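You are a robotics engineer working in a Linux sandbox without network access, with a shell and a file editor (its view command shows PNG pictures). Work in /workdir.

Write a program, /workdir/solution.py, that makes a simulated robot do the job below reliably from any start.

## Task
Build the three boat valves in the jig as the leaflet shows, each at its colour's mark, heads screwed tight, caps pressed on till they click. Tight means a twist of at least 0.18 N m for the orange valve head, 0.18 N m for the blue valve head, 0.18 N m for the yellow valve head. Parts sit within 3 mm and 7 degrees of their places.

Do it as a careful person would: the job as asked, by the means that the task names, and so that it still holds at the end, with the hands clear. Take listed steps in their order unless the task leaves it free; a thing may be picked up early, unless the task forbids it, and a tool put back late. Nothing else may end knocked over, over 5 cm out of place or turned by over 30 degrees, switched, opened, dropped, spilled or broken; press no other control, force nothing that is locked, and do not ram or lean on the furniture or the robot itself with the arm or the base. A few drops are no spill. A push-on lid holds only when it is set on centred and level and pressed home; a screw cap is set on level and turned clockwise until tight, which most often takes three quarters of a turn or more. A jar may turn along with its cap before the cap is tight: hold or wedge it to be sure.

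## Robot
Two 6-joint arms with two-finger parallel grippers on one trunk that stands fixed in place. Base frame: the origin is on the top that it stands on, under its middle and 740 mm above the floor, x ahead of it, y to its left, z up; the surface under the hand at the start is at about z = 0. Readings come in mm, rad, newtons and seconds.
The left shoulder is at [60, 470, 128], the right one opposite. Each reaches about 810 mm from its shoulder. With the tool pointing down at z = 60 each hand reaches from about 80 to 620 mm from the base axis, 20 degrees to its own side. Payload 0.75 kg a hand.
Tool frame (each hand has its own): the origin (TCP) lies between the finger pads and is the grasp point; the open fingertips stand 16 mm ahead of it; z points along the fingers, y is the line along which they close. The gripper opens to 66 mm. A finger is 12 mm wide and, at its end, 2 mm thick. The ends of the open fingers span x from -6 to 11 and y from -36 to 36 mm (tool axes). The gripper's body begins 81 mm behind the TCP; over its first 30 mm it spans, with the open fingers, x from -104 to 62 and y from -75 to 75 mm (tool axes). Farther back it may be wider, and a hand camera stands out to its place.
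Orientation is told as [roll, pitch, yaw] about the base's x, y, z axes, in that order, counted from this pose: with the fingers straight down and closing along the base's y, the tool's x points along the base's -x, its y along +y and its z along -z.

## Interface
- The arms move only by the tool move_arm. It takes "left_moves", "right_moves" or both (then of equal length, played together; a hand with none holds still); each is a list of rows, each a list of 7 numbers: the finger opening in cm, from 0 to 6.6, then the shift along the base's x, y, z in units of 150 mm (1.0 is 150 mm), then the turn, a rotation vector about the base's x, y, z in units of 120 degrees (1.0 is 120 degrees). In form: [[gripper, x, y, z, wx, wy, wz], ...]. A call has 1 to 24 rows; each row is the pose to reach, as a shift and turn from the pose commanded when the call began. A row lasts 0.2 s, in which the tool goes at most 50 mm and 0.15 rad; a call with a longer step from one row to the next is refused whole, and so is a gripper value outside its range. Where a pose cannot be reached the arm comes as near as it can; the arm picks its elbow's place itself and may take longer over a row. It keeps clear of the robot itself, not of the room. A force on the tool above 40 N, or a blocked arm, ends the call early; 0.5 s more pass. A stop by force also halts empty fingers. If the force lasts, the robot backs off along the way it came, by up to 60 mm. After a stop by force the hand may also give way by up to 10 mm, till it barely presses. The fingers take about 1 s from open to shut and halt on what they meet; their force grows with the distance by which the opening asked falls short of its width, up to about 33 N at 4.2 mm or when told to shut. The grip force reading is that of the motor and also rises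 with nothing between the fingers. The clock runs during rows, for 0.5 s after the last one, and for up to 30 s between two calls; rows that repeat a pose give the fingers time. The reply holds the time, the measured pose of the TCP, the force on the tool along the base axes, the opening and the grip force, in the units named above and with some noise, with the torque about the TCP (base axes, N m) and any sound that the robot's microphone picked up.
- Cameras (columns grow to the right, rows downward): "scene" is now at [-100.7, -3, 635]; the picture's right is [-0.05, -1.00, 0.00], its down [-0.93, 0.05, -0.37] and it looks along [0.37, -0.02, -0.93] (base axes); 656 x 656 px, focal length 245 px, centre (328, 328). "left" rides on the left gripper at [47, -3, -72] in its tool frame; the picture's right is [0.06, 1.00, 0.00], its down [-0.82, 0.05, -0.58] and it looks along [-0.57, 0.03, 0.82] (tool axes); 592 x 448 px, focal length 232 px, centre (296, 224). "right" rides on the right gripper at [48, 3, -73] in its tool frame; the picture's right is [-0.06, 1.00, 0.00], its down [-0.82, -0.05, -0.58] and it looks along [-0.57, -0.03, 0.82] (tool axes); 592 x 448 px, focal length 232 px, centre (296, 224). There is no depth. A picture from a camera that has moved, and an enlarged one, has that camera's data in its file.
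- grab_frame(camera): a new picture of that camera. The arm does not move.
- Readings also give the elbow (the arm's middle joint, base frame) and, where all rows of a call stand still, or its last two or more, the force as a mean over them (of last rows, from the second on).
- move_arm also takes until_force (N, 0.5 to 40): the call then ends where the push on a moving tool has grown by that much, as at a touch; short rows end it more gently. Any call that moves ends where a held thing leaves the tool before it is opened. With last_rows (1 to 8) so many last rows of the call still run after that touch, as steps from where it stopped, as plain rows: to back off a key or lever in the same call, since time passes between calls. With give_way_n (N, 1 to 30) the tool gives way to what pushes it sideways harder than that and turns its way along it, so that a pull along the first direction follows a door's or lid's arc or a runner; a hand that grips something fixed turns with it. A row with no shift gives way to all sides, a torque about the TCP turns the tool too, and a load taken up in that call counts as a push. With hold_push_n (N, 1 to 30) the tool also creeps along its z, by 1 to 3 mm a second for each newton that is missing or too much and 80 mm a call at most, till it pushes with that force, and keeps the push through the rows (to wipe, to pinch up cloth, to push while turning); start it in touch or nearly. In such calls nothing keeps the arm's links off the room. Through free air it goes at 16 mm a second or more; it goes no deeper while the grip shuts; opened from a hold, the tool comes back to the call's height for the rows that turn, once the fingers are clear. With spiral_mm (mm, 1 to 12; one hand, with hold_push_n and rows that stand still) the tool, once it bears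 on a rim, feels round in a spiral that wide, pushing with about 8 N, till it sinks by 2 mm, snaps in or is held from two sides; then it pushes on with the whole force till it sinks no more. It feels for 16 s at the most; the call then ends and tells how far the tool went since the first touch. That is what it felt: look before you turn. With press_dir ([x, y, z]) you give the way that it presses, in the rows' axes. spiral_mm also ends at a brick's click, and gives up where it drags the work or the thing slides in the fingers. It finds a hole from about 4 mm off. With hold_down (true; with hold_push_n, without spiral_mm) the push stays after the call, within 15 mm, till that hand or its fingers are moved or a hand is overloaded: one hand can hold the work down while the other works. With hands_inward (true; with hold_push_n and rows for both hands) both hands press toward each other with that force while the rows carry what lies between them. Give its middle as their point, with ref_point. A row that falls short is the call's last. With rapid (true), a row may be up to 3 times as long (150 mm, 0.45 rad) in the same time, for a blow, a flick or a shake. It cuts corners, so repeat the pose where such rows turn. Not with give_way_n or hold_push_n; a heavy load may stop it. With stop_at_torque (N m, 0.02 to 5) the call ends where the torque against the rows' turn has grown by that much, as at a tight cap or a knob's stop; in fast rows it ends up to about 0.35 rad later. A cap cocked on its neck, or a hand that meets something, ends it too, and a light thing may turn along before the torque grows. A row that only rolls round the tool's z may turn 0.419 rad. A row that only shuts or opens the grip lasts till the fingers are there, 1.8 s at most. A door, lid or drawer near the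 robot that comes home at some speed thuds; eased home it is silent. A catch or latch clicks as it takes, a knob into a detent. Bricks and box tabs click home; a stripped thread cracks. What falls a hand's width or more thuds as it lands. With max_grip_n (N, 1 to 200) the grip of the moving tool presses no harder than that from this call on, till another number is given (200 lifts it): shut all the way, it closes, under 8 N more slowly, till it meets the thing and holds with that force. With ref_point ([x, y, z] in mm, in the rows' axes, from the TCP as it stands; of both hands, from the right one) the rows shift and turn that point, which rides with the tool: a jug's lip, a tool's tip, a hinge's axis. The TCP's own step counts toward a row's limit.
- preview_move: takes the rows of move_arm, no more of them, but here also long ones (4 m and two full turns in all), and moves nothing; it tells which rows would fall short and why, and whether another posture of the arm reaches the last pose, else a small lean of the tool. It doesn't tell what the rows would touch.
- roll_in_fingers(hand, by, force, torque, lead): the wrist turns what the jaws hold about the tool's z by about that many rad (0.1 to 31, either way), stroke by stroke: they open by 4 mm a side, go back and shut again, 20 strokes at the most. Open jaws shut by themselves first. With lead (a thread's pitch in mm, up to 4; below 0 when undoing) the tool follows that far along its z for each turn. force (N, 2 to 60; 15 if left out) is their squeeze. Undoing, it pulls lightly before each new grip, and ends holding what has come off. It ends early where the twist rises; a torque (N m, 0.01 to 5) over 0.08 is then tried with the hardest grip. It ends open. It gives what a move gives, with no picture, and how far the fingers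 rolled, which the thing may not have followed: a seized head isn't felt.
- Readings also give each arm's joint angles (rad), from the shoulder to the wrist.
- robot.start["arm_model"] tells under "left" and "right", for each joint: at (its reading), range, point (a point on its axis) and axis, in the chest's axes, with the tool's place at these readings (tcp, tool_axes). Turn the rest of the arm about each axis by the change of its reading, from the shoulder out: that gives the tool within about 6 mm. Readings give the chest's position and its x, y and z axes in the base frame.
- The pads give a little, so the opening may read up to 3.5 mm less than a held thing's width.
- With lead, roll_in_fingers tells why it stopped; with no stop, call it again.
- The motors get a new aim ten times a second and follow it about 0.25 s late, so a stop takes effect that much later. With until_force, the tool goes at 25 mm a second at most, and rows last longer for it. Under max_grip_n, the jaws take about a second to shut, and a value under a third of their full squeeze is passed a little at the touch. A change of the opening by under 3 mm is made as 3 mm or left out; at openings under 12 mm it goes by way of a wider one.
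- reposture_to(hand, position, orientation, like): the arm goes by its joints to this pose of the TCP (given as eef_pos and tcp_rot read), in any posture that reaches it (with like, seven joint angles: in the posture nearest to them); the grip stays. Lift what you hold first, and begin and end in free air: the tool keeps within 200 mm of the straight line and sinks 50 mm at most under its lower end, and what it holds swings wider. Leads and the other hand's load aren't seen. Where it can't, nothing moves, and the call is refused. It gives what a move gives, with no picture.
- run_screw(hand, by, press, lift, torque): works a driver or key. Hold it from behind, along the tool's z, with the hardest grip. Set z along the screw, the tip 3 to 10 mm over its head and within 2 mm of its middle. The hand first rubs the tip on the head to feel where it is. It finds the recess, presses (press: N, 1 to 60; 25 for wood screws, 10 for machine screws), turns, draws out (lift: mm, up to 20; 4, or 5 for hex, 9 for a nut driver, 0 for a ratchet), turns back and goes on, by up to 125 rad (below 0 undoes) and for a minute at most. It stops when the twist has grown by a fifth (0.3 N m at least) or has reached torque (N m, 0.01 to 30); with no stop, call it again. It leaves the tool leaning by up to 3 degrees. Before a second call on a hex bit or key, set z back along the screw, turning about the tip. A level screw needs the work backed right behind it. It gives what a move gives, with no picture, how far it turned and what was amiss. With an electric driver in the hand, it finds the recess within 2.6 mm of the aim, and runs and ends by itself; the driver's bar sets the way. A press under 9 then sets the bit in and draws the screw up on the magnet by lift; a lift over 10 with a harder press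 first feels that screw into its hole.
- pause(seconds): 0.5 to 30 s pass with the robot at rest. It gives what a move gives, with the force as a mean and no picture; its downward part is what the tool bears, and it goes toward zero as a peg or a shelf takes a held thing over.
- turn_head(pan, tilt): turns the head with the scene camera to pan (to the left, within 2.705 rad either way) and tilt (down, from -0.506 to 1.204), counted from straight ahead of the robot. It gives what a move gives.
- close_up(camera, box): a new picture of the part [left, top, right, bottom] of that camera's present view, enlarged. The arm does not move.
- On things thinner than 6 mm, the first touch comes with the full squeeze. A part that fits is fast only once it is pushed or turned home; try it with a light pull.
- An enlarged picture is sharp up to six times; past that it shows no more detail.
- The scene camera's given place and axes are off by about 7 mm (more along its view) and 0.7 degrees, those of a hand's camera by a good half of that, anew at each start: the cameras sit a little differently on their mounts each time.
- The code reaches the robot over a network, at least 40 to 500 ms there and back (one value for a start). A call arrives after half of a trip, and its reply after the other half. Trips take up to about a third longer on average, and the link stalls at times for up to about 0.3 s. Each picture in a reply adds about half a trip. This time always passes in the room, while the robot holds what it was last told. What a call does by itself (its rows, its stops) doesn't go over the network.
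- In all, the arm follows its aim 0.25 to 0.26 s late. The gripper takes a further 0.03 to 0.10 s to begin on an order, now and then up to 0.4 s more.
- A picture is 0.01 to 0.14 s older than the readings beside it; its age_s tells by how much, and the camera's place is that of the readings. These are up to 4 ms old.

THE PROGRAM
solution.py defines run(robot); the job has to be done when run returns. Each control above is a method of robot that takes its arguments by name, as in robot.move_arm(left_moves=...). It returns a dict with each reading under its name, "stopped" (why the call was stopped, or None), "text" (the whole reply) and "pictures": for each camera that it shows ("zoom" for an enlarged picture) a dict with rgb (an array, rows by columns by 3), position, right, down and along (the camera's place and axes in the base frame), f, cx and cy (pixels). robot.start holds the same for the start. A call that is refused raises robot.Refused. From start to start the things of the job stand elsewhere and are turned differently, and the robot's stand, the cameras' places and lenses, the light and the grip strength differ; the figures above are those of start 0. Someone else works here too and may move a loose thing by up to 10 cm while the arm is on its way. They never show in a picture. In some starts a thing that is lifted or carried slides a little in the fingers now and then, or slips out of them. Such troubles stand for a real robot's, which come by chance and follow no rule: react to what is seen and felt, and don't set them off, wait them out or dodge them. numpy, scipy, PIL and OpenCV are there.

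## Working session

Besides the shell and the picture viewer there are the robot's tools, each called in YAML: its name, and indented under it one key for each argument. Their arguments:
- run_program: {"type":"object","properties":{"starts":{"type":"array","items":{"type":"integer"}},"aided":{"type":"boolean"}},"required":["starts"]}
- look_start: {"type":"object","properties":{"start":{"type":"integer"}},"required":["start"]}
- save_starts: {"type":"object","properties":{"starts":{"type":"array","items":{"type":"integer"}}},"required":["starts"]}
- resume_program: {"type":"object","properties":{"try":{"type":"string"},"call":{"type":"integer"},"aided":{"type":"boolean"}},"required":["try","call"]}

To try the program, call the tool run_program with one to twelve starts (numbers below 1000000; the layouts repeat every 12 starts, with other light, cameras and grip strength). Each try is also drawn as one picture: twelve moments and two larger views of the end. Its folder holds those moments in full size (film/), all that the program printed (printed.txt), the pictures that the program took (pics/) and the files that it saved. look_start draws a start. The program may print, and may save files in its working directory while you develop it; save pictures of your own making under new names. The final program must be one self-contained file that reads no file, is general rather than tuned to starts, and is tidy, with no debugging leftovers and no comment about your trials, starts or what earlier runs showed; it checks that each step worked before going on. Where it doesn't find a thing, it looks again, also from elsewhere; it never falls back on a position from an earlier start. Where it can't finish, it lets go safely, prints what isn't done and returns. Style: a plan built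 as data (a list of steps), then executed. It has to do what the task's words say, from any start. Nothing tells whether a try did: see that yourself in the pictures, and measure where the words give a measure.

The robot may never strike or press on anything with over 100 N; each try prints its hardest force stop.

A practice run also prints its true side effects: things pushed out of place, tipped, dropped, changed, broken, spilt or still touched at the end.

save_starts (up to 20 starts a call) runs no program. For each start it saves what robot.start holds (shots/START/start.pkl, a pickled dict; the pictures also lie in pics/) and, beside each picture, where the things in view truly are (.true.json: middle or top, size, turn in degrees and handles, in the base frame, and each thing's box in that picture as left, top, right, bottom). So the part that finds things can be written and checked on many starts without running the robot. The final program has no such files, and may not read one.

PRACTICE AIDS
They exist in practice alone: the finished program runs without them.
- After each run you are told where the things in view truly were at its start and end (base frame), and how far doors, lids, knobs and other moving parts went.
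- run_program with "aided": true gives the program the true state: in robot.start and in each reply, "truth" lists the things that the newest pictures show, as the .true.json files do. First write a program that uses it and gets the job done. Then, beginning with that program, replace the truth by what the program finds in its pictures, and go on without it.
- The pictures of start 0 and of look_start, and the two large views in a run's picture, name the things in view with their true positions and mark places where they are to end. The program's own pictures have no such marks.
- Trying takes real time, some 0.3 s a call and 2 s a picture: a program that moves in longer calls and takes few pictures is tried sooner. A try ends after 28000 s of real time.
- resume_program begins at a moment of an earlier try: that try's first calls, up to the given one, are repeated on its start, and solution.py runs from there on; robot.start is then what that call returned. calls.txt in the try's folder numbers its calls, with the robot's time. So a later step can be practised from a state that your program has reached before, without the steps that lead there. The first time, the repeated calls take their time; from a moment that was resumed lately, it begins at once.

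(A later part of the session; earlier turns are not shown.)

```bash
cd /workdir && cat src/f_work.py
```

```text
# ------------------------------------------------------------------ fetching parts

# How a part is held: its width there, the fingertips' height on it, the pads' height when the fingers
# lie across it, the squeeze, and how far beside its axis the fingers meet.
# A seal is taken by its wall, so that it stays round.
Hold = namedtuple("Hold", "width tips across squeeze aside")
HOLDS = {
    "base": Hold(34.8, 23.5, 33.0, 25, 0.0),
    "poppet": Hold(12.0, 18.0, 16.0, 15, 0.0),
    "seal": Hold(5.0, 2.5, 4.0, 15, 21.0),
    "head": Hold(48.6, 3.5, 8.0, 25, 0.0),
    "cap": Hold(35.0, 4.0, 8.0, 12, 0.0),
}
PAD_MIDDLE, PAD_DEPTH = 2.8, 4.0
HOVER = 60.0
SAG = 16.0              # how far a hand may sink under its way on a long swing
TURNS = np.arange(-11, 13) * 15 * DEG
SLANTS = np.arange(-48, 49, 8) * DEG
TOPPLES = 52 * DEG      # a part that leans by less than this falls upright


def tips_at(height, yaw, forward=PAD_MIDDLE):
    """The tool's pose with the fingertips this high over the origin."""
    return upright(0, 0, height, yaw) @ POINT_DOWN @ frame((-forward, 0, -TIP_AHEAD))


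def leaning(yaw, lean):
    return frame(axes=turn((0, 0, yaw)) @ turn((0, -lean, 0)))


def grips_on(part, most_lean):
    """Tool poses that hold a part, as (cost, pose) pairs. The fingers close across the part's axis and
    not far from level; the less they lean away from that axis, the better."""
    hold, tilt = HOLDS[part.kind], tilt_of(part.pose)
    seat = frame(part.pose[:3, 3]) @ leaning(heading(part.pose[:3, 2]), -tilt)
    points, floor = hand_points(hold.width), max(part.points[:, 2].min(), 0)
    for yaw in TURNS[np.abs(np.sin(tilt) * np.sin(TURNS)) < (0.7 if part.kind == "seal" else 0.4)]:
        leans = wrap(np.arctan2(np.sin(tilt) * np.cos(yaw), np.cos(tilt)) + SLANTS)
        for lean in leans[np.abs(leans) < most_lean]:
            height = np.interp(abs(lean), (0, np.pi / 2), (hold.tips + PAD_DEPTH, hold.across))
            tool = seat @ lifted(leaning(yaw, lean), height) @ tips_at(-PAD_DEPTH, 0) @ frame((0, -hold.aside, 0))
            sunk = floor + 2.4 - carry(tool, points)[:, 2].min()
            if sunk < 4:
                yield 30 * abs(lean) + 10 * abs(tool[2, 1]), lifted(tool, max(sunk, 0))


def ways_to_stand(arm, spot):
    """Tool poses that stand the held part on a spot, as (cost, pose) pairs. A part that is held too far
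    askew for that is left to fall upright, or else is laid on its side."""
    lean, level = np.arctan2(arm.held[0, 2], -arm.held[2, 2]), inverse(arm.held)
    side = np.sign(lean) * np.pi / 2
    rests = [lean - np.clip(lean, -slant, slant) for slant in SLANTS[-4:]] + [side] * int(abs(lean - side) < SLANTS[-1])
    for rest in set(rests):
        tool = frame(axes=turn(-rest * level[:3, 1])) @ level
        tool = lifted(tool, -carry(tool @ arm.held, part_points(arm.part.kind))[:, 2].min())
        cost = 30 * abs(rest) if abs(rest) < TOPPLES else 50 + 100 * abs(rest - side)
        if rest == 0 or carry(tool, hand_points(arm.width))[:, 2].min() > 0:
            yield from ((cost, spot @ upright(0, 0, 0, yaw) @ tool) for yaw in TURNS)


def opening_for(kind):
    return min(HOLDS[kind].width + 18, OPEN)


def holds_on(arm):
    return arm.part is not None and abs(arm.width - HOLDS[arm.part.kind].width) < 3.5


def awkwardness(posture):
    return abs(posture[5]) + 10 * max(0.9 - posture[2], 0)


class Handler(Observer):
    """Moves the arms about the room, and picks parts up and puts them down."""

    lost, side_seen = None, 0.0

    def travel(self, arm, posture, **options):
        """Swings an arm to a posture, as low as there is room for."""
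        points = hand_points(arm.opening)
        if arm.part:
            points = np.vstack([hand_points(arm.width), carry(arm.held, part_points(arm.part.kind))])

        def raised(joints, height):
            tool = lifted(arm.forward(joints + arm.offsets), height)
            for pull in (0, 0.06, 0.12, 0.2, 0.3):
                found = arm.posture_for(frame((*(pull * (arm.shoulder - tool[:2, 3])), 0)) @ tool)
                if found is not None:
                    return np.r_[found[:5], joints[5] + wrap(found[5] - joints[5])]
            return joints

        def room_on(path):
            samples = np.vstack([np.linspace(a, b, int(np.abs(b - a).max() / 0.06) + 2)[1:]
                                 for a, b in zip([arm.joints] + path, path)])
            tools = [arm.forward(joints + arm.offsets) for joints in samples]
            clouds = (carry(lifted(tool, -min(apart(tool, tools[0]) / 6, SAG)), points) for tool in tools)
            return min(min(self.room.clearance(cloud), cloud[:, 2].min() - 18) for cloud in clouds)
        if posture is None:
            raise Trouble(f"the {arm.side} hand cannot reach there")
        best = None
        for height in (0, 30, 60, 110, 170):
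            path = [raised(arm.joints, height), raised(posture, height), posture] if height else [posture]
            room = room_on(path)
            if best is None or room > best[0] + 2:
                best = room, path
            if room > 14:
                break
        note("travel", arm.side, "%.0f" % best[0], len(best[1]))
        arm.follow(best[1], pace=30 if arm.part else 40, **options)

    def park(self, arm):
        posture = arm.posture_for(upright(*(arm.shoulder + (270, 0)), 230) @ POINT_DOWN)
        if np.abs(posture - arm.joints).max() > 0.1:
            self.travel(arm, posture)

    def make_way_for(self, arm):
        for other in self.arms:
            if other is not arm:
                self.park(other)

    def calibrate(self, arm):
        """Finds how the arm and its camera truly stand, from its own fingers and views of the jig."""
        sign, fingers, learnt = np.sign(arm.shoulder[1]), self.learn_fingers(arm), 0
        for x, y, z, yaw, lean in ((-30, 90, 190, -0.6, 0), (-20, 110, 100, 0.1, 0), (40, 170, 100, -2.0, 0),
                                   (0, 260, 130, -1.5, 0.5), (70, 140, 130, -2.9, 0.0), (-50, 150, 90, -0.9, 0)):
            view = self.calibration.jig @ frame((x, sign * y, z)) @ leaning(sign * yaw, lean) @ POINT_DOWN
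            for pull in np.arange(0, 0.5, 0.04):
                goal = frame((*(pull * (arm.shoulder - view[:2, 3])), 0)) @ view
                posture = arm.posture_for(goal)
                if posture is not None and self.room.clearance(carry(goal, hand_points(OPEN))) > 25:
                    self.travel(arm, posture, rests=3)
                    fingers = fingers or self.learn_fingers(arm)
                    shot = self.hand_shot(arm)
                    learnt += self.learn_jig(shot, jig_near(shot, self.calibration.jig, self.room.pocket_of))
                    break
        self.park(arm)
        if learnt < 3 or not fingers:
            raise Trouble(f"the {arm.side} hand could not be calibrated")

    def roomy(self, arm, options, opening, without=(), hover=HOVER):
        """Of some (cost, tool pose) pairs, the poses that the arm reaches clear of the room, the best first."""
        points, found = hand_points(opening), []
        for cost, tool in options:
            posture = arm.posture_for(lifted(tool, hover))
            room = 0 if posture is None else self.room.clearance(carry(tool, points), without)
            if room > 1.5:
                found.append((cost + max(12 - room, 0) + awkwardness(posture), tool))
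        return by_cost(found)

    def choose(self, arm, *terms, **more):
        """The best of the roomy tool poses that is clear of the robot itself, or None."""
        tools = self.roomy(arm, *terms, **more)
        if tools:
            self.make_way_for(arm)
        return next(filter(arm.allows, tools[:8] + tools[8::3]), None)

    def pick(self, arm, part, grip):
        """Picks a part up with the tool at about this pose."""
        hold, standing = HOLDS[part.kind], part.standing
        grip = frame(-carry(part.pose, (0, 0, hold.across))) @ grip

        def tool(height):
            return lifted(frame(carry(part.pose, (0, 0, hold.across))) @ grip, height)

        def look():
            if not (self.measure_standing if standing else self.measure_lying)(self.hand_shot(arm), part):
                self.room.misses.append(part.pose)
                self.lost = part
                raise Trouble(f"the {part} is not where it was")
        arm.opening = opening_for(part.kind)
        self.travel(arm, arm.posture_for(tool(HOVER)), rests=2)
        look()
        depth = part.points[:, 2].max() - carry(tool(0), (PAD_MIDDLE, 0, TIP_AHEAD))[2]
        arm.slide(tool(max(depth + 8, 16)), rests=2)
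        look()
        if arm.land(tool(0), 1.8) > 2.5:
            raise Trouble(f"the fingers do not get round the {part}")
        arm.grip(0.0, hold.squeeze)
        note("gripped", arm.width, arm.reading("grip_force"))
        arm.held = inverse(arm.tool) @ part.pose
        arm.held[1, 3] -= carry(arm.held, (0, 0, hold.across))[1] - hold.aside
        arm.part = part
        if not holds_on(arm) or (self.measure_held(self.hand_shot(arm), arm) > 6 and standing):
            arm.part, self.lost = None, part
            raise Trouble(f"the fingers missed the {part}")
        note("tips", carry(inverse(arm.held), (PAD_MIDDLE, 0, TIP_AHEAD)))
        self.room.take(part)
        part.score = 1.0
        arm.rise(48)

    def hover(self, arm, tool, height):
        """Brings the hand to some height over a pose."""
        self.travel(arm, arm.posture_for(lifted(tool, height + 12 + SAG)))
        arm.slide(lifted(tool, height), rests=2)

    @staticmethod
    def let_go(arm, pose, margin):
        """Leaves the held part at a pose."""
        part, arm.part = arm.part, None
        part.pose = pose
        arm.grip(min(HOLDS[part.kind].width + margin, OPEN))
        arm.rise(35)

    def free_spots(self, arm, taker):
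        """Places on the table where the held part could be left for the taker, the best first."""
        options, tried = [], []
        for place in np.mgrid[45:520:15.0, -405:406:15.0].reshape(2, -1).T:
            spot = upright(*place)
            room = self.room.clearance(np.array([[*place, 1.0]])) - RADIUS[arm.part.kind]
            near, far = sorted((arm.distance_to(spot), taker.distance_to(spot)))
            if room > 12 and arm.distance_to(spot) < 600 and far < 700:
                cramped = 2 * max(40 - room, 0) + max(160 - np.linalg.norm(place), 0) + max(240 - near, 0)
                options.append((2 * cramped + max(far - 450, 0) + 100 * (far > 560) + apart(spot, arm.tool) / 10, spot))
        for spot in by_cost(options):
            if all(apart(spot, other) > 28 for other in tried):
                tried.append(spot)
                yield spot

    def put_down(self, arm, taker):
        """Stands the held part on the table where the taker can pick it up."""
        part, opening = arm.part, opening_for(arm.part.kind)
        shot = self.table_shot((-100, 650), (-420, 420))
        shot.hide([Part(part.kind, part.colour, arm.tool @ arm.held, 1)])
        self.take_in([shot])
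        for spot in self.free_spots(arm, taker):
            grips = grips_on(Part(part.kind, part.colour, spot, 1), DEG if taker is arm else np.pi)
            tool = self.choose(arm, ways_to_stand(arm, spot), opening, hover=47 + SAG)
            if tool is not None and self.roomy(taker, grips, opening):
                break
        else:
            raise Trouble(f"there is no room to set the {part} down")
        note("spot", spot[:2, 3], tilt_of(tool @ arm.held) / DEG)
        self.hover(arm, tool, 35)
        arm.slide(lifted(tool, 9), pace=6)
        arm.press(lifted(tool, -4), 5, 2.0)
        pose = arm.tool @ arm.held
        self.let_go(arm, on_table(pose), 14)
        if tilt_of(pose) < 20 * DEG:
            self.room.put(part)
        else:
            self.lost = part

    def fitters(self, colour):
        """The arms that can work on a valve, the nearer first."""
        pocket = self.room.pocket(colour)
        arms = sorted(self.arms, key=lambda arm: arm.distance_to(pocket))
        return arms[:1] + [arm for arm in arms[1:] if arm.distance_to(pocket) < 545]

    def examine(self, kind, colour, place):
        """Looks closely at a place for a part that may lie there anyhow, each time from another side."""
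        spot, self.side_seen = upright(*place[:2], 25), self.side_seen + 2.4
        views = [(30 * abs(slant) + 2 * np.cos(yaw - self.side_seen), spot @ leaning(yaw, slant) @ tips_at(85, 0, 22))
                 for yaw in TURNS[::2] for slant in SLANTS[2:-2:2]]
        for arm in sorted(self.arms, key=lambda arm: abs(arm.distance_to(spot) - 350)):
            view = self.choose(arm, views, OPEN, hover=25)
            if view is not None:
                arm.opening, shots = OPEN, []
                self.travel(arm, arm.posture_for(view))
                for aside in (-30, 30):
                    arm.slide(view @ frame((0, aside, 0)), rests=3)
                    shots.append(self.hand_shot(arm))
                part = self.find_lying(shots, kind, colour, place)
                if part is not None:
                    self.room.put(part)
                    shots[0].hide([part])
                    self.take_in(shots[:1])
                return

    def look_around(self):
        """Looks over the table from many sides, with the arms in ever other places. Yields after each look."""
        for bearing in (0.0, 0.7, -0.7, 1.4, -1.4):
            for arm in self.arms:
                angle = -np.sign(arm.shoulder[1]) * bearing
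                posture = arm.posture_for(upright(*arm.shoulder, 210, angle) @ frame((300, 0, 0)) @ POINT_DOWN)
                if posture is not None:
                    self.make_way_for(arm)
                    self.travel(arm, posture, rests=3)
                    self.take_in([self.hand_shot(arm)])
                    self.survey(afresh=False)
                    yield

    def search(self, kind, colour):
        """Looks for a part where it was lost, at patches of its colour, on the jig and all round.
        Yields after each look."""
        examined = []

        def look_at(places):
            for place in places:
                if all(np.linalg.norm(place[:2] - other[:2]) > 45 for other in examined):
                    examined.append(place)
                    self.examine(kind, colour, place)
                    yield

        def patches():
            return [place for shade, place in self.room.patches if shade == colour]
        if self.lost:
            nearby = [(apart(frame(place), self.lost.pose), place) for place in patches()]
            yield from look_at(by_cost(nearby + [(100, self.lost.pose[:3, 3])]))
        yield from look_at(patches())
        for _ in self.look_around():
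            yield
            yield from look_at(patches())
        yield from look_at(self.room.pocket(valve)[:3, 3] for valve in COLOURS)

    def candidates(self, kind, valve):
        """The loose parts that may serve for a valve. Searches while there is no likely one,
< truncated lines 309-362 >
...ng(4.0, 0.8, 1.2, 5, 3.5),
    "head": Setting(6.0, 0.8, 1.2, 6, 10.0),
    "cap": Setting(2.0, 1.2, 2.5, 7, 3.5),
}
SEAL_SPAN = 39.0        # the opening at which both fingertips stand on a seal
HOME_PUSH = 32.0
SCREW_PUSH = 5.0
TWIST = 0.3
WRIST_RANGE = 2.6


class Builder(Handler):
    """The steps of the leaflet."""

    upset = False

    def set_on(self, arm, colour, fussy):
        """Sets the held part on its valve, or a base into its pocket. When fussy, it will not
        do so with a part that has slid in the fingers."""
        part, kind, setting = arm.part, arm.part.kind, SETTINGS[arm.part.kind]
        entry, yaws = lifted(self.room.pocket(colour), ENTRY[kind]), (0, np.pi) if kind == "base" else TURNS
        options = [(0, entry @ upright(0, 0, 0, yaw) @ inverse(arm.held)) for yaw in yaws]
        over = self.choose(arm, options, opening_for(kind), self.room.built[colour], hover=28 + SAG)
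        if over is None:
            raise Trouble(f"there is no room to set the {part} on")
        self.hover(arm, over, 16)
        shot = self.hand_shot(arm)
        if self.measure_held(shot, arm) > (1.2 if fussy else 5):
            raise Trouble(f"the {part} has slid in the fingers")
        foot = self.measure_valve(shot, colour)
        spin = yaw_of(inverse(foot) @ part.pose)
        foot = foot @ upright(0, 0, 0, spin - wrap(spin, np.pi) if kind == "base" else spin)

        def tool(height):
            return foot @ frame((0, 0, height)) @ inverse(arm.held)
        arm.land(tool(ENTRY[kind] + setting.above), setting.within)
        arm.clicked, lowest = False, REST[kind] - 1
        if kind in ("poppet", "seal"):      # the fingertips have to stay above the neck
            lowest = max(lowest, NECK_TOP + 1.2 - carry(inverse(arm.held), (PAD_MIDDLE, 0, TIP_AHEAD))[2])
        left = arm.press(tool(lowest), setting.push, setting.step)
        note("set", part, left)
        if left > setting.short:
            raise Trouble(f"the {part} does not go into place")
        self.let_go(arm, lifted(self.room.pocket(colour), REST[kind]), 8)
        self.room.built[colour].append(part)
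        part.seated = kind == "cap" and arm.clicked

    def hover_empty(self, arm, colour, tool, opening):
        """Brings the empty hand to 20 mm over a pose that is given from a valve's foot."""
        self.make_way_for(arm)
        arm.opening = opening
        goal = frame(self.room.pocket(colour)[:3, 3]) @ tool
        posture = arm.posture_for(lifted(goal, 32))
        if posture is None or apart(arm.tool, goal) > 40:
            self.hover(arm, goal, 20)
        else:
            arm.follow([posture])
            arm.slide(lifted(goal, 20), rests=2)

    def centre(self, arm, colour):
        """Grips a valve round its foot from two sides, which straightens a base or a seal that hangs askew."""
        square = yaw_of(self.calibration.jig)
        for offset in (-45 * DEG, 45 * DEG):
            yaw = self.across(arm, colour) + offset
            yaw -= wrap(yaw - square, np.pi / 2)
            self.hover_empty(arm, colour, tips_at(NECK_TOP + 6, yaw), OPEN)
            foot = self.measure_pocket(self.hand_shot(arm), colour)
            arm.land(frame(foot[:3, 3]) @ tips_at(14, yaw), 1.2)
            arm.grip(0.0, 10)
            note("centre", arm.width, stack(foot[:3, 3]))
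            empty = arm.width < 20
            arm.grip(OPEN)
            note("centred", arm.width, stack(foot[:3, 3]))
            arm.rise(55)
            if empty:
                self.lost = self.room.built[colour][0]
                self.room.built[colour].clear()
                raise Missing(f"the {colour} valve's pocket is empty")

    def inspect(self, arm, colour, part):
        """Looks at a part of a valve from where the hand is, and from other sides before it is given up.
        Returns the valve's foot and the part's pose over it, both in the base frame's axes."""
        pocket, foot = self.room.pocket(colour), None
        for attempt in range(5):
            if attempt == 3:
                self.centre(arm, colour)
            if attempt or apart(arm.tool, pocket) > 40:
                top = ENTRY[part.kind] + HEIGHT[part.kind]
                self.hover_empty(arm, colour, tips_at(top, self.across(arm, colour) + (attempt + 1) % 3 - 1), 50)
            shot = self.hand_shot(arm)
            try:
                foot = self.measure_valve(shot, colour)
            except Trouble:
                continue
            top = np.eye(4) if part.kind == "base" else self.measure_top(shot, part, foot)
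            if top is not None:
                level = foot @ upright(0, 0, 0, -yaw_of(foot))
                top = inverse(level) @ foot @ top
                part.pose = frame(pocket[:3, 3]) @ top
                return level, top
        if foot is None and part.kind != "base":
            raise Askew(f"the {colour} valve is not in its pocket")
        self.room.built[colour].remove(part)
        self.lost = part
        raise Trouble(f"the {part} is not where it was set")

    def across(self, arm, colour):
        """The turn at which the fingers stand in line with the arm's reach, over a valve."""
        return arm.toward(self.room.pocket(colour)[:3, 3]) - arm.clockwise * np.pi / 2

    def check_seat(self, arm, colour, part):
        if self.inspect(arm, colour, part)[1][2, 3] > SEAT[part.kind] + 6:
            raise Askew(f"the {part} is not down in its place")
        part.seated = True

    def seat_seal(self, arm, colour, seal):
        """Presses the seal down the neck with both fingertips. One that hangs askew is first pressed level,
        with the fingertips along its slant."""
        yaw, home, levelled = self.across(arm, colour), False, False
        for _ in range(8):
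            self.hover_empty(arm, colour, tips_at(REST["seal"] + HEIGHT["seal"], yaw), SEAL_SPAN)
            foot, ring = self.inspect(arm, colour, seal)
            askew = tilt_of(ring) > 12 * DEG
            seal.seated = ring[2, 3] < SEAT["seal"] + 2.2 and not askew or ring[2, 3] < REST["seal"] - 2 and home
            if seal.seated:
                return
            *aside, top = carry(ring, (0, 0, HEIGHT["seal"]))
            twist = wrap(np.arctan2(-aside[0], aside[1]) - yaw, np.pi)
            note("seal", np.array(aside), top, twist / DEG)
            if np.hypot(*aside) > 1.4 and abs(twist) > 30 * DEG:
                yaw = arm.toward(foot[:3, 3]) + wrap(yaw + twist - arm.toward(foot[:3, 3]), np.pi)
                continue
            foot, levelled = foot @ frame((*np.multiply(aside, 0.45), 0)), askew and not levelled
            arm.land(foot @ tips_at(top + 21 * tilt_of(ring) + 2, yaw), 0.8)
            goal, push = (REST["seal"] - 2, 12) if levelled else (SEAT["seal"] - 1, HOME_PUSH)
            left = arm.press(foot @ tips_at(goal + HEIGHT["seal"], yaw), push)
            home = not levelled and abs(left) < 1.8 and arm.width < SEAL_SPAN + 1.6
            note("pushed", seal, left, arm.clicked)
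            arm.grip(SEAL_SPAN + 12)
            arm.rise(35)
        raise Trouble(f"the {colour} valve's seal does not go down")

    def press_cap(self, arm, colour, cap):
        """Presses on the cap with both fingertips till it clicks."""
        yaw = self.across(arm, colour)
        self.hover_empty(arm, colour, tips_at(REST["cap"] + HEIGHT["cap"], yaw), 14.0)
        foot, lid = self.inspect(arm, colour, cap)
        if cap.seated:
            return
        foot = foot @ frame((*lid[:2, 3], 0))
        arm.slide(foot @ tips_at(lid[2, 3] + HEIGHT["cap"] + 7, yaw), pace=4)
        arm.clicked = False
        arm.press(foot @ tips_at(SEAT["cap"] + HEIGHT["cap"] - 4, yaw), HOME_PUSH, 2.0, till_click=True)
        note("pushed", cap, arm.clicked)
        arm.rise(25)
        cap.seated = arm.clicked
        if not cap.seated:
            raise Trouble(f"the {cap} does not click")

    def screw_head(self, arm, colour, head):
        """Turns the head clockwise, stroke by stroke, till it is tight. The hand bears down meanwhile,
        which keeps the base in its pocket. A hand that is thrown off centre takes a new grip to tighten."""
        tips, idle, snug = HOLDS["head"].tips, [], False
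        start = tips_at(REST["head"] + tips + 10, self.across(arm, colour), 0)
        self.hover_empty(arm, colour, start, opening_for("head"))
        for _ in range(8):
            arm.roll(-WRIST_RANGE - arm.clockwise * arm.joints[5])
            foot, top = self.inspect(arm, colour, head)
            arm.land(foot @ tips_at(max(top[2, 3], SEAT["head"]) + tips + 1, yaw_of(arm.tool), 0), 1.2)
            start = arm.joints[5]  # dev
            snug, tight = snug or self.run_down(arm, idle), False
            if snug and apart(arm.tool, foot) < 3:
                snug, tight = False, self.tighten(arm, np.median(idle or [0.07]))
            note("stroke", abs(arm.joints[5] - start), arm.tool[:3, 3] - foot[:3, 3], arm.reading("torque"), force(arm))
            arm.grip(opening_for("head"))
            arm.rise(25)
            head.seated = tight and self.inspect(arm, colour, head)[1][2, 3] < SEAT["head"] + 2.5
            if head.seated:
                return
        raise Trouble(f"the {head} does not screw down tight")

    @staticmethod
    def run_down(arm, idle):
        """One stroke with a light grip. Returns whether the head resists; if not, notes the idle twist."""
        arm.grip(0.0, 15)
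        try:
            arm.roll(2 * WRIST_RANGE - 0.4, 0.13, SCREW_PUSH, stop_at_torque=0.12)
        except Stopped:
            return True
        idle.append(arm.reading("torque")[2])
        return False

    @staticmethod
    def tighten(arm, idle):
        """Winds the wrist up against the head with the hardest grip. Returns whether the twist was reached."""
        arm.grip(0.0)
        width, twist = arm.width, 0.0
        for _ in range(24):
            arm.roll(0.04 if twist < 0.1 else 0.02, push=SCREW_PUSH)
            note("tighten %.3f %.2f %.2f %.1f" % (arm.aim[5] - arm.joints[5], arm.reading("torque")[2], idle, arm.width), arm.tool[:3, 3], force(arm))
            twist = arm.reading("torque")[2] - idle
            if twist > TWIST or arm.width < width - 0.8 or arm.clockwise * arm.joints[5] > WRIST_RANGE + 0.3:
                break
        arm.roll(-abs(arm.aim[5] - arm.joints[5]))
        return twist > TWIST

    def prepare(self):
        for arm in self.arms:
            self.park(arm)
        self.find_jig()
        self.survey()
        for arm in self.arms:
            self.calibrate(arm)
        self.survey()

    def note_losses(self, colour):
        """Notes where a part has left the fingers. One that fell right on its valve may sit there well enough."""
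        for arm in self.arms:
            if arm.part and not holds_on(arm):
                part, arm.part = arm.part, None
                part.pose = arm.tool @ arm.held
                if apart(part.pose, self.room.pocket(colour)) < 8:
                    self.room.built[colour].append(part)
                else:
                    self.lost = part

    def clear_hands(self):
        """Frees the hands and takes them out of the way."""
        for arm in self.arms:
            if holds_on(arm):
                arm.rise(20)
                self.put_down(arm, arm)
            elif arm.tool[2, 3] < 150:
                arm.part = None
                arm.grip(min(arm.width + 8, OPEN))
                arm.rise(40)
            arm.part = None
            self.park(arm)

    def retire(self):
        """Ends the work with the hands empty and clear. What cannot be put down elsewhere is lowered where it is."""
        for attempt in range(3):
            try:
                for arm in self.arms:
                    if attempt and holds_on(arm):
                        arm.press(lifted(arm.tool, -arm.tool[2, 3]), 5, 4.0)
                        self.let_go(arm, arm.tool @ arm.held, 14)
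                return self.clear_hands()
            except Trouble as trouble:
                print(f"Clearing the hands: {trouble}")

    def carry_out(self, step):
        """Does one step of the plan, trying again after trouble. Returns whether it is done."""
        built, askew = self.room.built[step.colour], False
        for attempt in range(10):
            checkpoint(self)
            try:
                if self.upset:
                    self.clear_hands()
                    self.survey()
                    self.upset = False
                arm = self.fitters(step.colour)[0]
                if askew:
                    self.centre(arm, step.colour)
                if not self.room.has(step.colour, step.kind):
                    arm = self.fetch(step.kind, step.colour)
                    self.set_on(arm, step.colour, fussy=attempt < 5)
                step.finish(self, arm, step.colour, next(part for part in built if part.kind == step.kind))
                return True
            except Trouble as trouble:
                print(f"The {step.colour} valve's {step.kind}, attempt {attempt + 1}: {trouble}")
                self.upset, askew = True, isinstance(trouble, Askew)
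                self.note_losses(step.colour)
                if isinstance(trouble, Missing):
                    break
        return False

    def work_through(self, steps):
        """Does steps in their order, but none on a valve whose step before is not done.
        Returns the steps that are left, or have come undone."""
        left = []
        for step in steps:
            note("=====", step.kind, step.colour)
            if step.colour in [other.colour for other in left] or not self.carry_out(step):
                left.append(step)
        return [step for step in PLAN if step in left or not self.room.has(step.colour, step.kind)]


# ------------------------------------------------------------------ the plan

# A step fetches a part and sets it on the valve of a colour, unless it is there already; then it finishes
# the part off and checks it. A poppet lies loose, so it is checked again just before the head hides it.
Step = namedtuple("Step", "kind colour finish")
ROUNDS = [
    [("base", Builder.check_seat)],
    [("poppet", Builder.check_seat)],
    [("seal", Builder.seat_seal)],
    [("poppet", Builder.check_seat), ("head", Builder.screw_head)],
    [("cap", Builder.press_cap)],
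    [("cap", Builder.check_seat)],
]
PLAN = [Step(kind, colour, finish) for jobs in ROUNDS for colour in COLOURS for kind, finish in jobs]


def run(robot):
    builder, undone = Builder(robot), PLAN
    try:
        builder.prepare()
        for _ in range(3):
            undone = builder.work_through(undone)
    except Trouble as trouble:
        print(f"The work cannot begin: {trouble}")
    builder.retire()
    for step in undone:
        print(f"Not done: the {step.colour} valve's {step.kind}")
    if not undone:
        print("All three valves are built.")
```

```bash
cd /workdir && sed -n 305,368p src/f_work.py; cat src/c_arm.py
```

```text
        yield from look_at(self.room.pocket(valve)[:3, 3] for valve in COLOURS)

    def candidates(self, kind, valve):
        """The loose parts that may serve for a valve. Searches while there is no likely one,
        or a lost one is not accounted for. Those that lie amiss come before all others."""
        colour = {"poppet": "white", "seal": "black"}.get(kind, valve)
        lacking = sum(all(part.kind != kind for part in built) for built in self.room.built.values())
        needed = lacking if self.lost and colour != valve else 1

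        def known():
            return [part for part in self.room.loose if (part.kind, part.colour) == (kind, colour)]

        def likely():
            return [part for part in known() if part.likely]
        if len(likely()) < needed:
            for _ in self.search(kind, colour):
                if len(likely()) >= needed:
                    break
        if not known():
            raise Missing(f"no {kind} for the {valve} valve is to be seen")
        amiss = [part for part in likely() if not part.standing]
        self.lost = amiss[0] if amiss else None
        return amiss or likely() or [max(known(), key=lambda part: part.score)]

    def fetch(self, kind, valve):
        """Picks up a part for a valve, and returns the arm. A part that cannot be taken straight from above
        by an arm that reaches the valve is first stood on the table where it can."""
        fitters = self.fitters(valve)
        others = [arm for arm in self.arms if arm not in fitters]
        for _ in range(6):
            parts = sorted(self.candidates(kind, valve), key=lambda part: fitters[0].distance_to(part.pose))
            ways = [(part, arm, DEG) for part in parts for arm in fitters if part.standing]
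            direct = len(ways)
            ways += [(part, arm, tilt_of(part.pose) - 28 * DEG) for part in parts for arm in fitters + others]
            ways += [(part, arm, np.pi) for arms in (fitters, others) for part in parts for arm in arms]
            for index, (part, arm, most_lean) in enumerate(ways):
                grip = self.choose(arm, grips_on(part, most_lean), opening_for(kind), [part])
                if grip is not None:
                    break
            else:
                raise Trouble(f"the {parts[0]} cannot be reached")
            note("fetch", part, arm.side, index < direct, "slant %.0f" % (180 - tilt_of(grip) / DEG))
            self.pick(arm, part, grip)
            if index < direct:
                return arm
            self.put_down(arm, arm if arm in fitters else fitters[0])
        raise Trouble(f"the {kind} for the {valve} valve cannot be brought within reach")


# ------------------------------------------------------------------ building

# How far above its entry a part is lined up and how exactly, the steps in which it goes down, the push that
# sets it on, and how far short it may stop. A head catches on its thread at a touch, and would lift the base.
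Setting = namedtuple("Setting", "above within step push short")
SETTINGS = {
    "base": Setting(2.0, 1.2, 2.0, 7, 2.2),
    "poppet": Setting(2.0, 1.1, 2.5, 6, 3.5),
    "seal": Setting(4.0, 0.8, 1.2, 5, 3.5),
    "head": Setting(6.0, 0.8, 1.2, 6, 10.0),
    "cap": Setting(2.0, 1.2, 2.5, 7, 3.5),
}
SEAL_SPAN = 39.0        # the opening at which both fingertips stand on a seal
HOME_PUSH = 32.0
SCREW_PUSH = 5.0


# ------------------------------------------------------------------ one arm

JOINTS = [0, 1, 3, 4, 5, 6]
OPEN = 66.0
ROW_UNITS = np.repeat([150, 120 * DEG], 3)
PLAY = np.array([3.0, 11.0, 6.0, 2.2, 1.5, 1.5]) / 1000        # half the lag that friction can hold
STIFFNESS = np.array([300.0, 345.0, 355.0, 76.0, 76.0, 9.5]) * 1000
SMALLEST_TURN = np.array([0.8, 0.8, 0.8, 1.5, 1.0, 3.0]) / 1000
STRAIGHTEST_ELBOW = 0.5
IDLE_PUSH = 1.5                                                # what the force reads on the way down in free air


def between(one, other, share):
    axes = turn(share * turn_of(other[:3, :3] @ one[:3, :3].T)) @ one[:3, :3]
    return frame(one[:3, 3] + share * (other[:3, 3] - one[:3, 3]), axes)


def gap(one, other):
    """The shift and the turn, in base axes, from one pose to the other."""
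    return np.r_[other[:3, 3] - one[:3, 3], turn_of(other[:3, :3] @ one[:3, :3].T)]


class Arm:
    """An arm's kinematics, corrected by calibration, and moves that allow for its joints' friction."""

    def __init__(self, robot, side):
        self.robot, self.side = robot, side
        model, chest = robot.start["arm_model"][side], np.array(robot.start["chest position"])
        self.zero, self.limits = np.array(model["at"])[JOINTS], np.array(model["range"])[JOINTS]
        self.pivots, axes = np.array(model["point"])[JOINTS] + chest, np.array(model["axis"])[JOINTS]
        self.axes = axes / np.linalg.norm(axes, axis=1)[:, None]
        self.rest = frame(model["tcp"] + chest, Rotation.from_matrix(np.transpose(model["tool_axes"])).as_matrix())
        self.shoulder = self.pivots[0, :2]
        self.offsets, self.mount_error = np.zeros(6), np.zeros(6)
        self.opening, self.play, self.preload = OPEN, PLAY.copy(), np.zeros(6)
        self.part, self.held, self.clicked = None, np.eye(4), False
        self.clockwise = -np.sign(self.axes[5, 2])
        self.take(robot.start)
        self.aim = self.joints
        self.mount = inverse(self.forward(self.joints)) @ camera_of(robot.start["pictures"][side])

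    def chain(self, joints):
        """The tool's pose and its Jacobian."""
        axes, place, columns = np.eye(3), np.zeros(3), []
        for axis, pivot, angle in zip(self.axes, self.pivots, joints - self.zero):
            columns.append((axes @ axis, axes @ pivot + place))
            step = turn(axis * angle)
            axes, place = axes @ step, place + axes @ (pivot - step @ pivot)
        pose = frame(place, axes) @ self.rest
        spins, pivots = np.moveaxis(columns, 1, 0)
        return pose, np.c_[np.cross(spins, pose[:3, 3] - pivots), spins].T

    def forward(self, joints):
        return self.chain(joints)[0]

    def solve(self, pose, joints):
        """The joint angles near the given ones that give a pose, or None."""
        for _ in range(20):
            now, jacobian = self.chain(joints)
            step = np.linalg.lstsq(jacobian, gap(now, pose), rcond=None)[0]
            joints = joints + step / max(1.0, np.abs(step).max() / 0.4)
            if np.abs(step).max() < 1e-4:
                return joints
        return None

    def posture_near(self, tool, joints):
        """The joint readings near the given ones that truly put the tool at a pose."""
        found = self.solve(tool, joints + self.offsets)
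        if found is None:
            raise Trouble(f"the {self.side} hand cannot reach there")
        return found - self.offsets

    def toward(self, point):
        return heading(point[:2] - self.shoulder)

    def distance_to(self, pose):
        return float(np.linalg.norm(pose[:2, 3] - self.shoulder))

    def posture_for(self, tool):
        """The joint readings that truly put the tool at a pose, or None where that is out of easy reach."""
        swing = wrap(self.toward(carry(tool, (0, 0, -200))) - self.toward(carry(self.rest, (0, 0, -200))))
        roll = yaw_of(tool) - yaw_of(self.rest) - swing
        guess = self.zero + (swing * self.axes[0, 2], 0, 0, 0, 0, roll * self.axes[5, 2])
        joints = self.solve(tool, guess)
        if joints is None:
            return None
        joints = wrap(joints - self.offsets)
        within = (joints > self.limits[:, 0] + 0.12) & (joints < self.limits[:, 1] - 0.12)
        return joints if within.all() and joints[2] > STRAIGHTEST_ELBOW and joints[4] > 0.3 else None

    def take(self, reply):
        """Takes in a reply. The TCP's place is read more finely than the joints, and refines them."""
        self.reply = reply
        self.clicked |= any(word in str(reply.get("heard")) for word in ("snap", "click"))
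        joints = self.reading("joint angles")[JOINTS]
        pose, jacobian = self.chain(joints)
        self.joints = joints + np.linalg.pinv(jacobian[:3]) @ (self.reading("eef_pos") - pose[:3, 3])

    def reading(self, name):
        return np.array(self.reply[f"{self.side}_{name}"], float)

    @property
    def tool(self):
        return self.forward(self.joints + self.offsets)

    @property
    def width(self):
        return float(self.reading("grip_width"))

    @property
    def bearing(self):
        """How hard the tool bears down on something."""
        return self.reading("contact_force")[2] - IDLE_PUSH

    def eye(self, joints):
        return self.forward(joints + self.offsets) @ self.mount @ nudge(self.mount_error)

    def rows(self, aims):
        """Joint aims as the argument of a move. A turn runs on past half a turn."""
        origin, changes = self.forward(self.aim), [np.zeros(6)]
        for aim in aims:
            change = gap(origin, self.forward(aim))
            if change[3:] @ changes[-1][3:] < -1:
                change[3:] *= 1 - 2 * np.pi / np.linalg.norm(change[3:])
            changes.append(change)
        return {f"{self.side}_moves": [[self.opening / 10, *(change / ROW_UNITS).tolist()] for change in changes[1:]]}

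    def allows(self, tool):
        """Whether the arm can come down on a pose, and a little round it, without meeting the robot itself."""
        shifts = ((0, 0, 40), (5, 5, -5), (5, -5, -5), (-5, -5, -5), (-5, 5, -5))
        postures = [self.posture_for(frame(shift) @ tool) for shift in shifts]
        if any(posture is None for posture in postures):
            return False
        way = list(np.linspace(self.aim, postures[0], 8)[1:-1])
        short = self.robot.preview_move(**self.rows(way + postures)).get(f"{self.side} hand would fall short", "")
        note("preview", short[:150])
        return all(int(row) <= len(way) for row in re.findall(r"\d+", short.split("(")[0]))

    def send(self, aims, **options):
        """Plays joint aims as rows. Raises Stopped if the robot ends the move early or stays far short."""
        for first in range(0, len(aims), 20):
            batch = aims[first:first + 20]
            try:
                self.take(self.robot.move_arm(**self.rows(batch), **options))
            except self.robot.Refused as refusal:
                raise Trouble(f"the {self.side} hand's move was refused: {refusal}") from None
            self.aim = batch[-1]
            miss = np.linalg.norm(gap(self.forward(self.joints), self.forward(self.aim))[:3])
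            short = "out of reach" in self.reply["text"] and miss > 18 and batch[-1] is aims[-1]
            if self.reply["stopped"] or short:
                self.aim, self.preload = self.joints, np.zeros(6)
                raise Stopped(f"the {self.side} hand was stopped: {self.reply['stopped'] or 'out of reach'}")

    def grip(self, opening, squeeze=200):
        """Opens or shuts the fingers, with the joints' aims eased so that the tool does not creep."""
        if self.preload.any():
            aim, self.preload = self.aim - self.preload, np.zeros(6)
            self.send([aim])
        self.opening = opening
        self.send([self.aim] * 3, **({} if opening else {"max_grip_n": squeeze}))

    def follow(self, postures, pace=30.0, rests=1):
        """Goes through joint postures at up to pace mm a row. Each joint's aim leads it by the
        lag that its friction holds, which is learnt from the misses."""
        lag, before = self.aim - self.joints - self.preload, self.preload
        aims, last, preload = [self.aim], self.joints, self.preload
        for posture in postures:
            moving = np.abs(posture - last) > SMALLEST_TURN
            preload = np.where(moving, np.sign(posture - last) * self.play, preload)
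            posture = np.where(moving, posture, last)
            start, end = last + lag + preload, posture + lag + preload
            size = np.abs(self.chain(last)[1] @ (posture - last)).reshape(2, 3)
            size = np.maximum(size, np.abs(self.chain(posture)[1] @ (posture - last)).reshape(2, 3))
            count = int(max(np.linalg.norm(size, axis=1) / (pace, 0.1))) + 1
            slack = np.linalg.norm(gap(self.forward(aims[-1]), self.forward(start))[:3])
            aims += [start + (end - start) * k / count for k in range(int(slack + pace < 47), count + 1)]
            last = posture
        short = np.abs(last - self.joints).max() < 0.08
        self.preload = preload
        self.send(aims[1:] + aims[-1:] * rests)
        if short:
            reversed_ = before * preload < 0
            self.play += 0.15 * reversed_ * np.sign(preload) * (last - self.joints)
            self.play = np.clip(self.play, 0.4 * PLAY, 2 * PLAY)
            self.preload = np.sign(preload) * self.play

    def slide(self, goal, **options):
        """Moves the tool along a straight line."""
        start, postures = self.tool, [self.joints]
        count = int(np.linalg.norm(gap(start, goal)[:3]) / 25) + 1
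        for k in range(count):
            postures.append(self.posture_near(between(start, goal, (k + 1) / count), postures[-1]))
        self.follow(postures[1:], **options)

    def rise(self, height):
        self.slide(lifted(self.tool, height), rests=2)

    def press(self, goal, most, step=1.5, till_click=False):
        """Goes straight down to a pose in small steps, pushing with up to most newtons, and eases off.
        The aim leads the joints by as much as the push bends them, so the tool does not drift.
        Returns the height that is left."""
        def posture_at(height):
            return self.posture_near(lifted(goal, height), self.joints)
        lag, push, moving, stalls = self.aim - self.joints, 0.0, 1.0, 0
        left = self.tool[2, 3] - goal[2, 3]
        track = []  # dev
        for _ in range(60):
            arrived = self.clicked if till_click else left < 2 and stalls > 2
            if arrived or left < 0.4 or self.bearing > most or push > most + 10:
                break
            stride, moving = (step, moving) if push else (min(step, left), 1.0)
            posture = posture_at(left - moving * stride)
            if not push:
                way = posture - self.joints
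                preload = np.where(np.abs(way) > SMALLEST_TURN, np.sign(way) * self.play, self.preload)
                lag, self.preload = lag + 0.55 * (preload - self.preload), preload
            down = -self.chain(self.joints)[1][2]
            give = down @ (down / STIFFNESS)
            aim = posture + lag + down / STIFFNESS * (push + (1 - moving) * stride / give)
            try:
                self.send([(self.aim + aim) / 2, aim, aim])
            except Stopped:
                return self.tool[2, 3] - goal[2, 3]
            sunk = left - (self.tool[2, 3] - goal[2, 3])
            left, moving = left - sunk, np.clip(sunk / stride, 0, 1)
            if push or self.bearing > 2:
                push = max(push + (stride - sunk) / give, 0)
                lag += 0.4 * (posture_at(left) - self.joints)
            else:
                lag += 0.7 * (posture - self.joints)
            stalls = stalls + 1 if moving < 0.25 and push else 0
            track.append("%.1f/%.0f/%.0f/%.1f" % (left, push, self.bearing, apart(goal, self.tool)))  # dev
        note("press", *track)
        if push > 1:
            self.send([self.joints + lag] * 2)
        return left

    def land(self, goal, within):
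        """Comes down slowly on a pose, and again from above till friction lets the tool land close enough.
        Eases off where something is in the way. Returns the height that is left."""
        for attempt in range(5):
            if attempt:
                self.rise(10)
            lag = self.aim - self.joints - self.preload
            self.slide(lifted(goal, 6), pace=4)
            if self.bearing > 12:
                self.preload = np.zeros(6)
                self.send([self.joints + lag] * 2)
                return self.tool[2, 3] - goal[2, 3]
            left = self.press(goal, 5)
            if apart(self.tool, goal) < within * (1 + 0.15 * attempt) and left > -1.5:
                break
        return left

    def roll(self, angle, pace=0.4, push=0, **options):
        """Turns the wrist clockwise by an angle, while the tool pushes down with push newtons.
        The turning shakes the other joints out of their friction's hold."""
        change, before = np.r_[np.zeros(5), self.clockwise * angle], self.joints
        count = int(abs(angle) / pace) + 1
        if push:
            options["hold_push_n"] = push
        self.send([self.aim + change * min(k + 1, count) / count for k in range(count + 1)], **options)
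        eased = -np.sign(self.chain(self.joints)[1][2]) if push else (self.preload + before - self.joints) / self.play
        self.preload = np.r_[np.clip(eased[:5], -1, 1), np.sign(change[5])] * self.play
```

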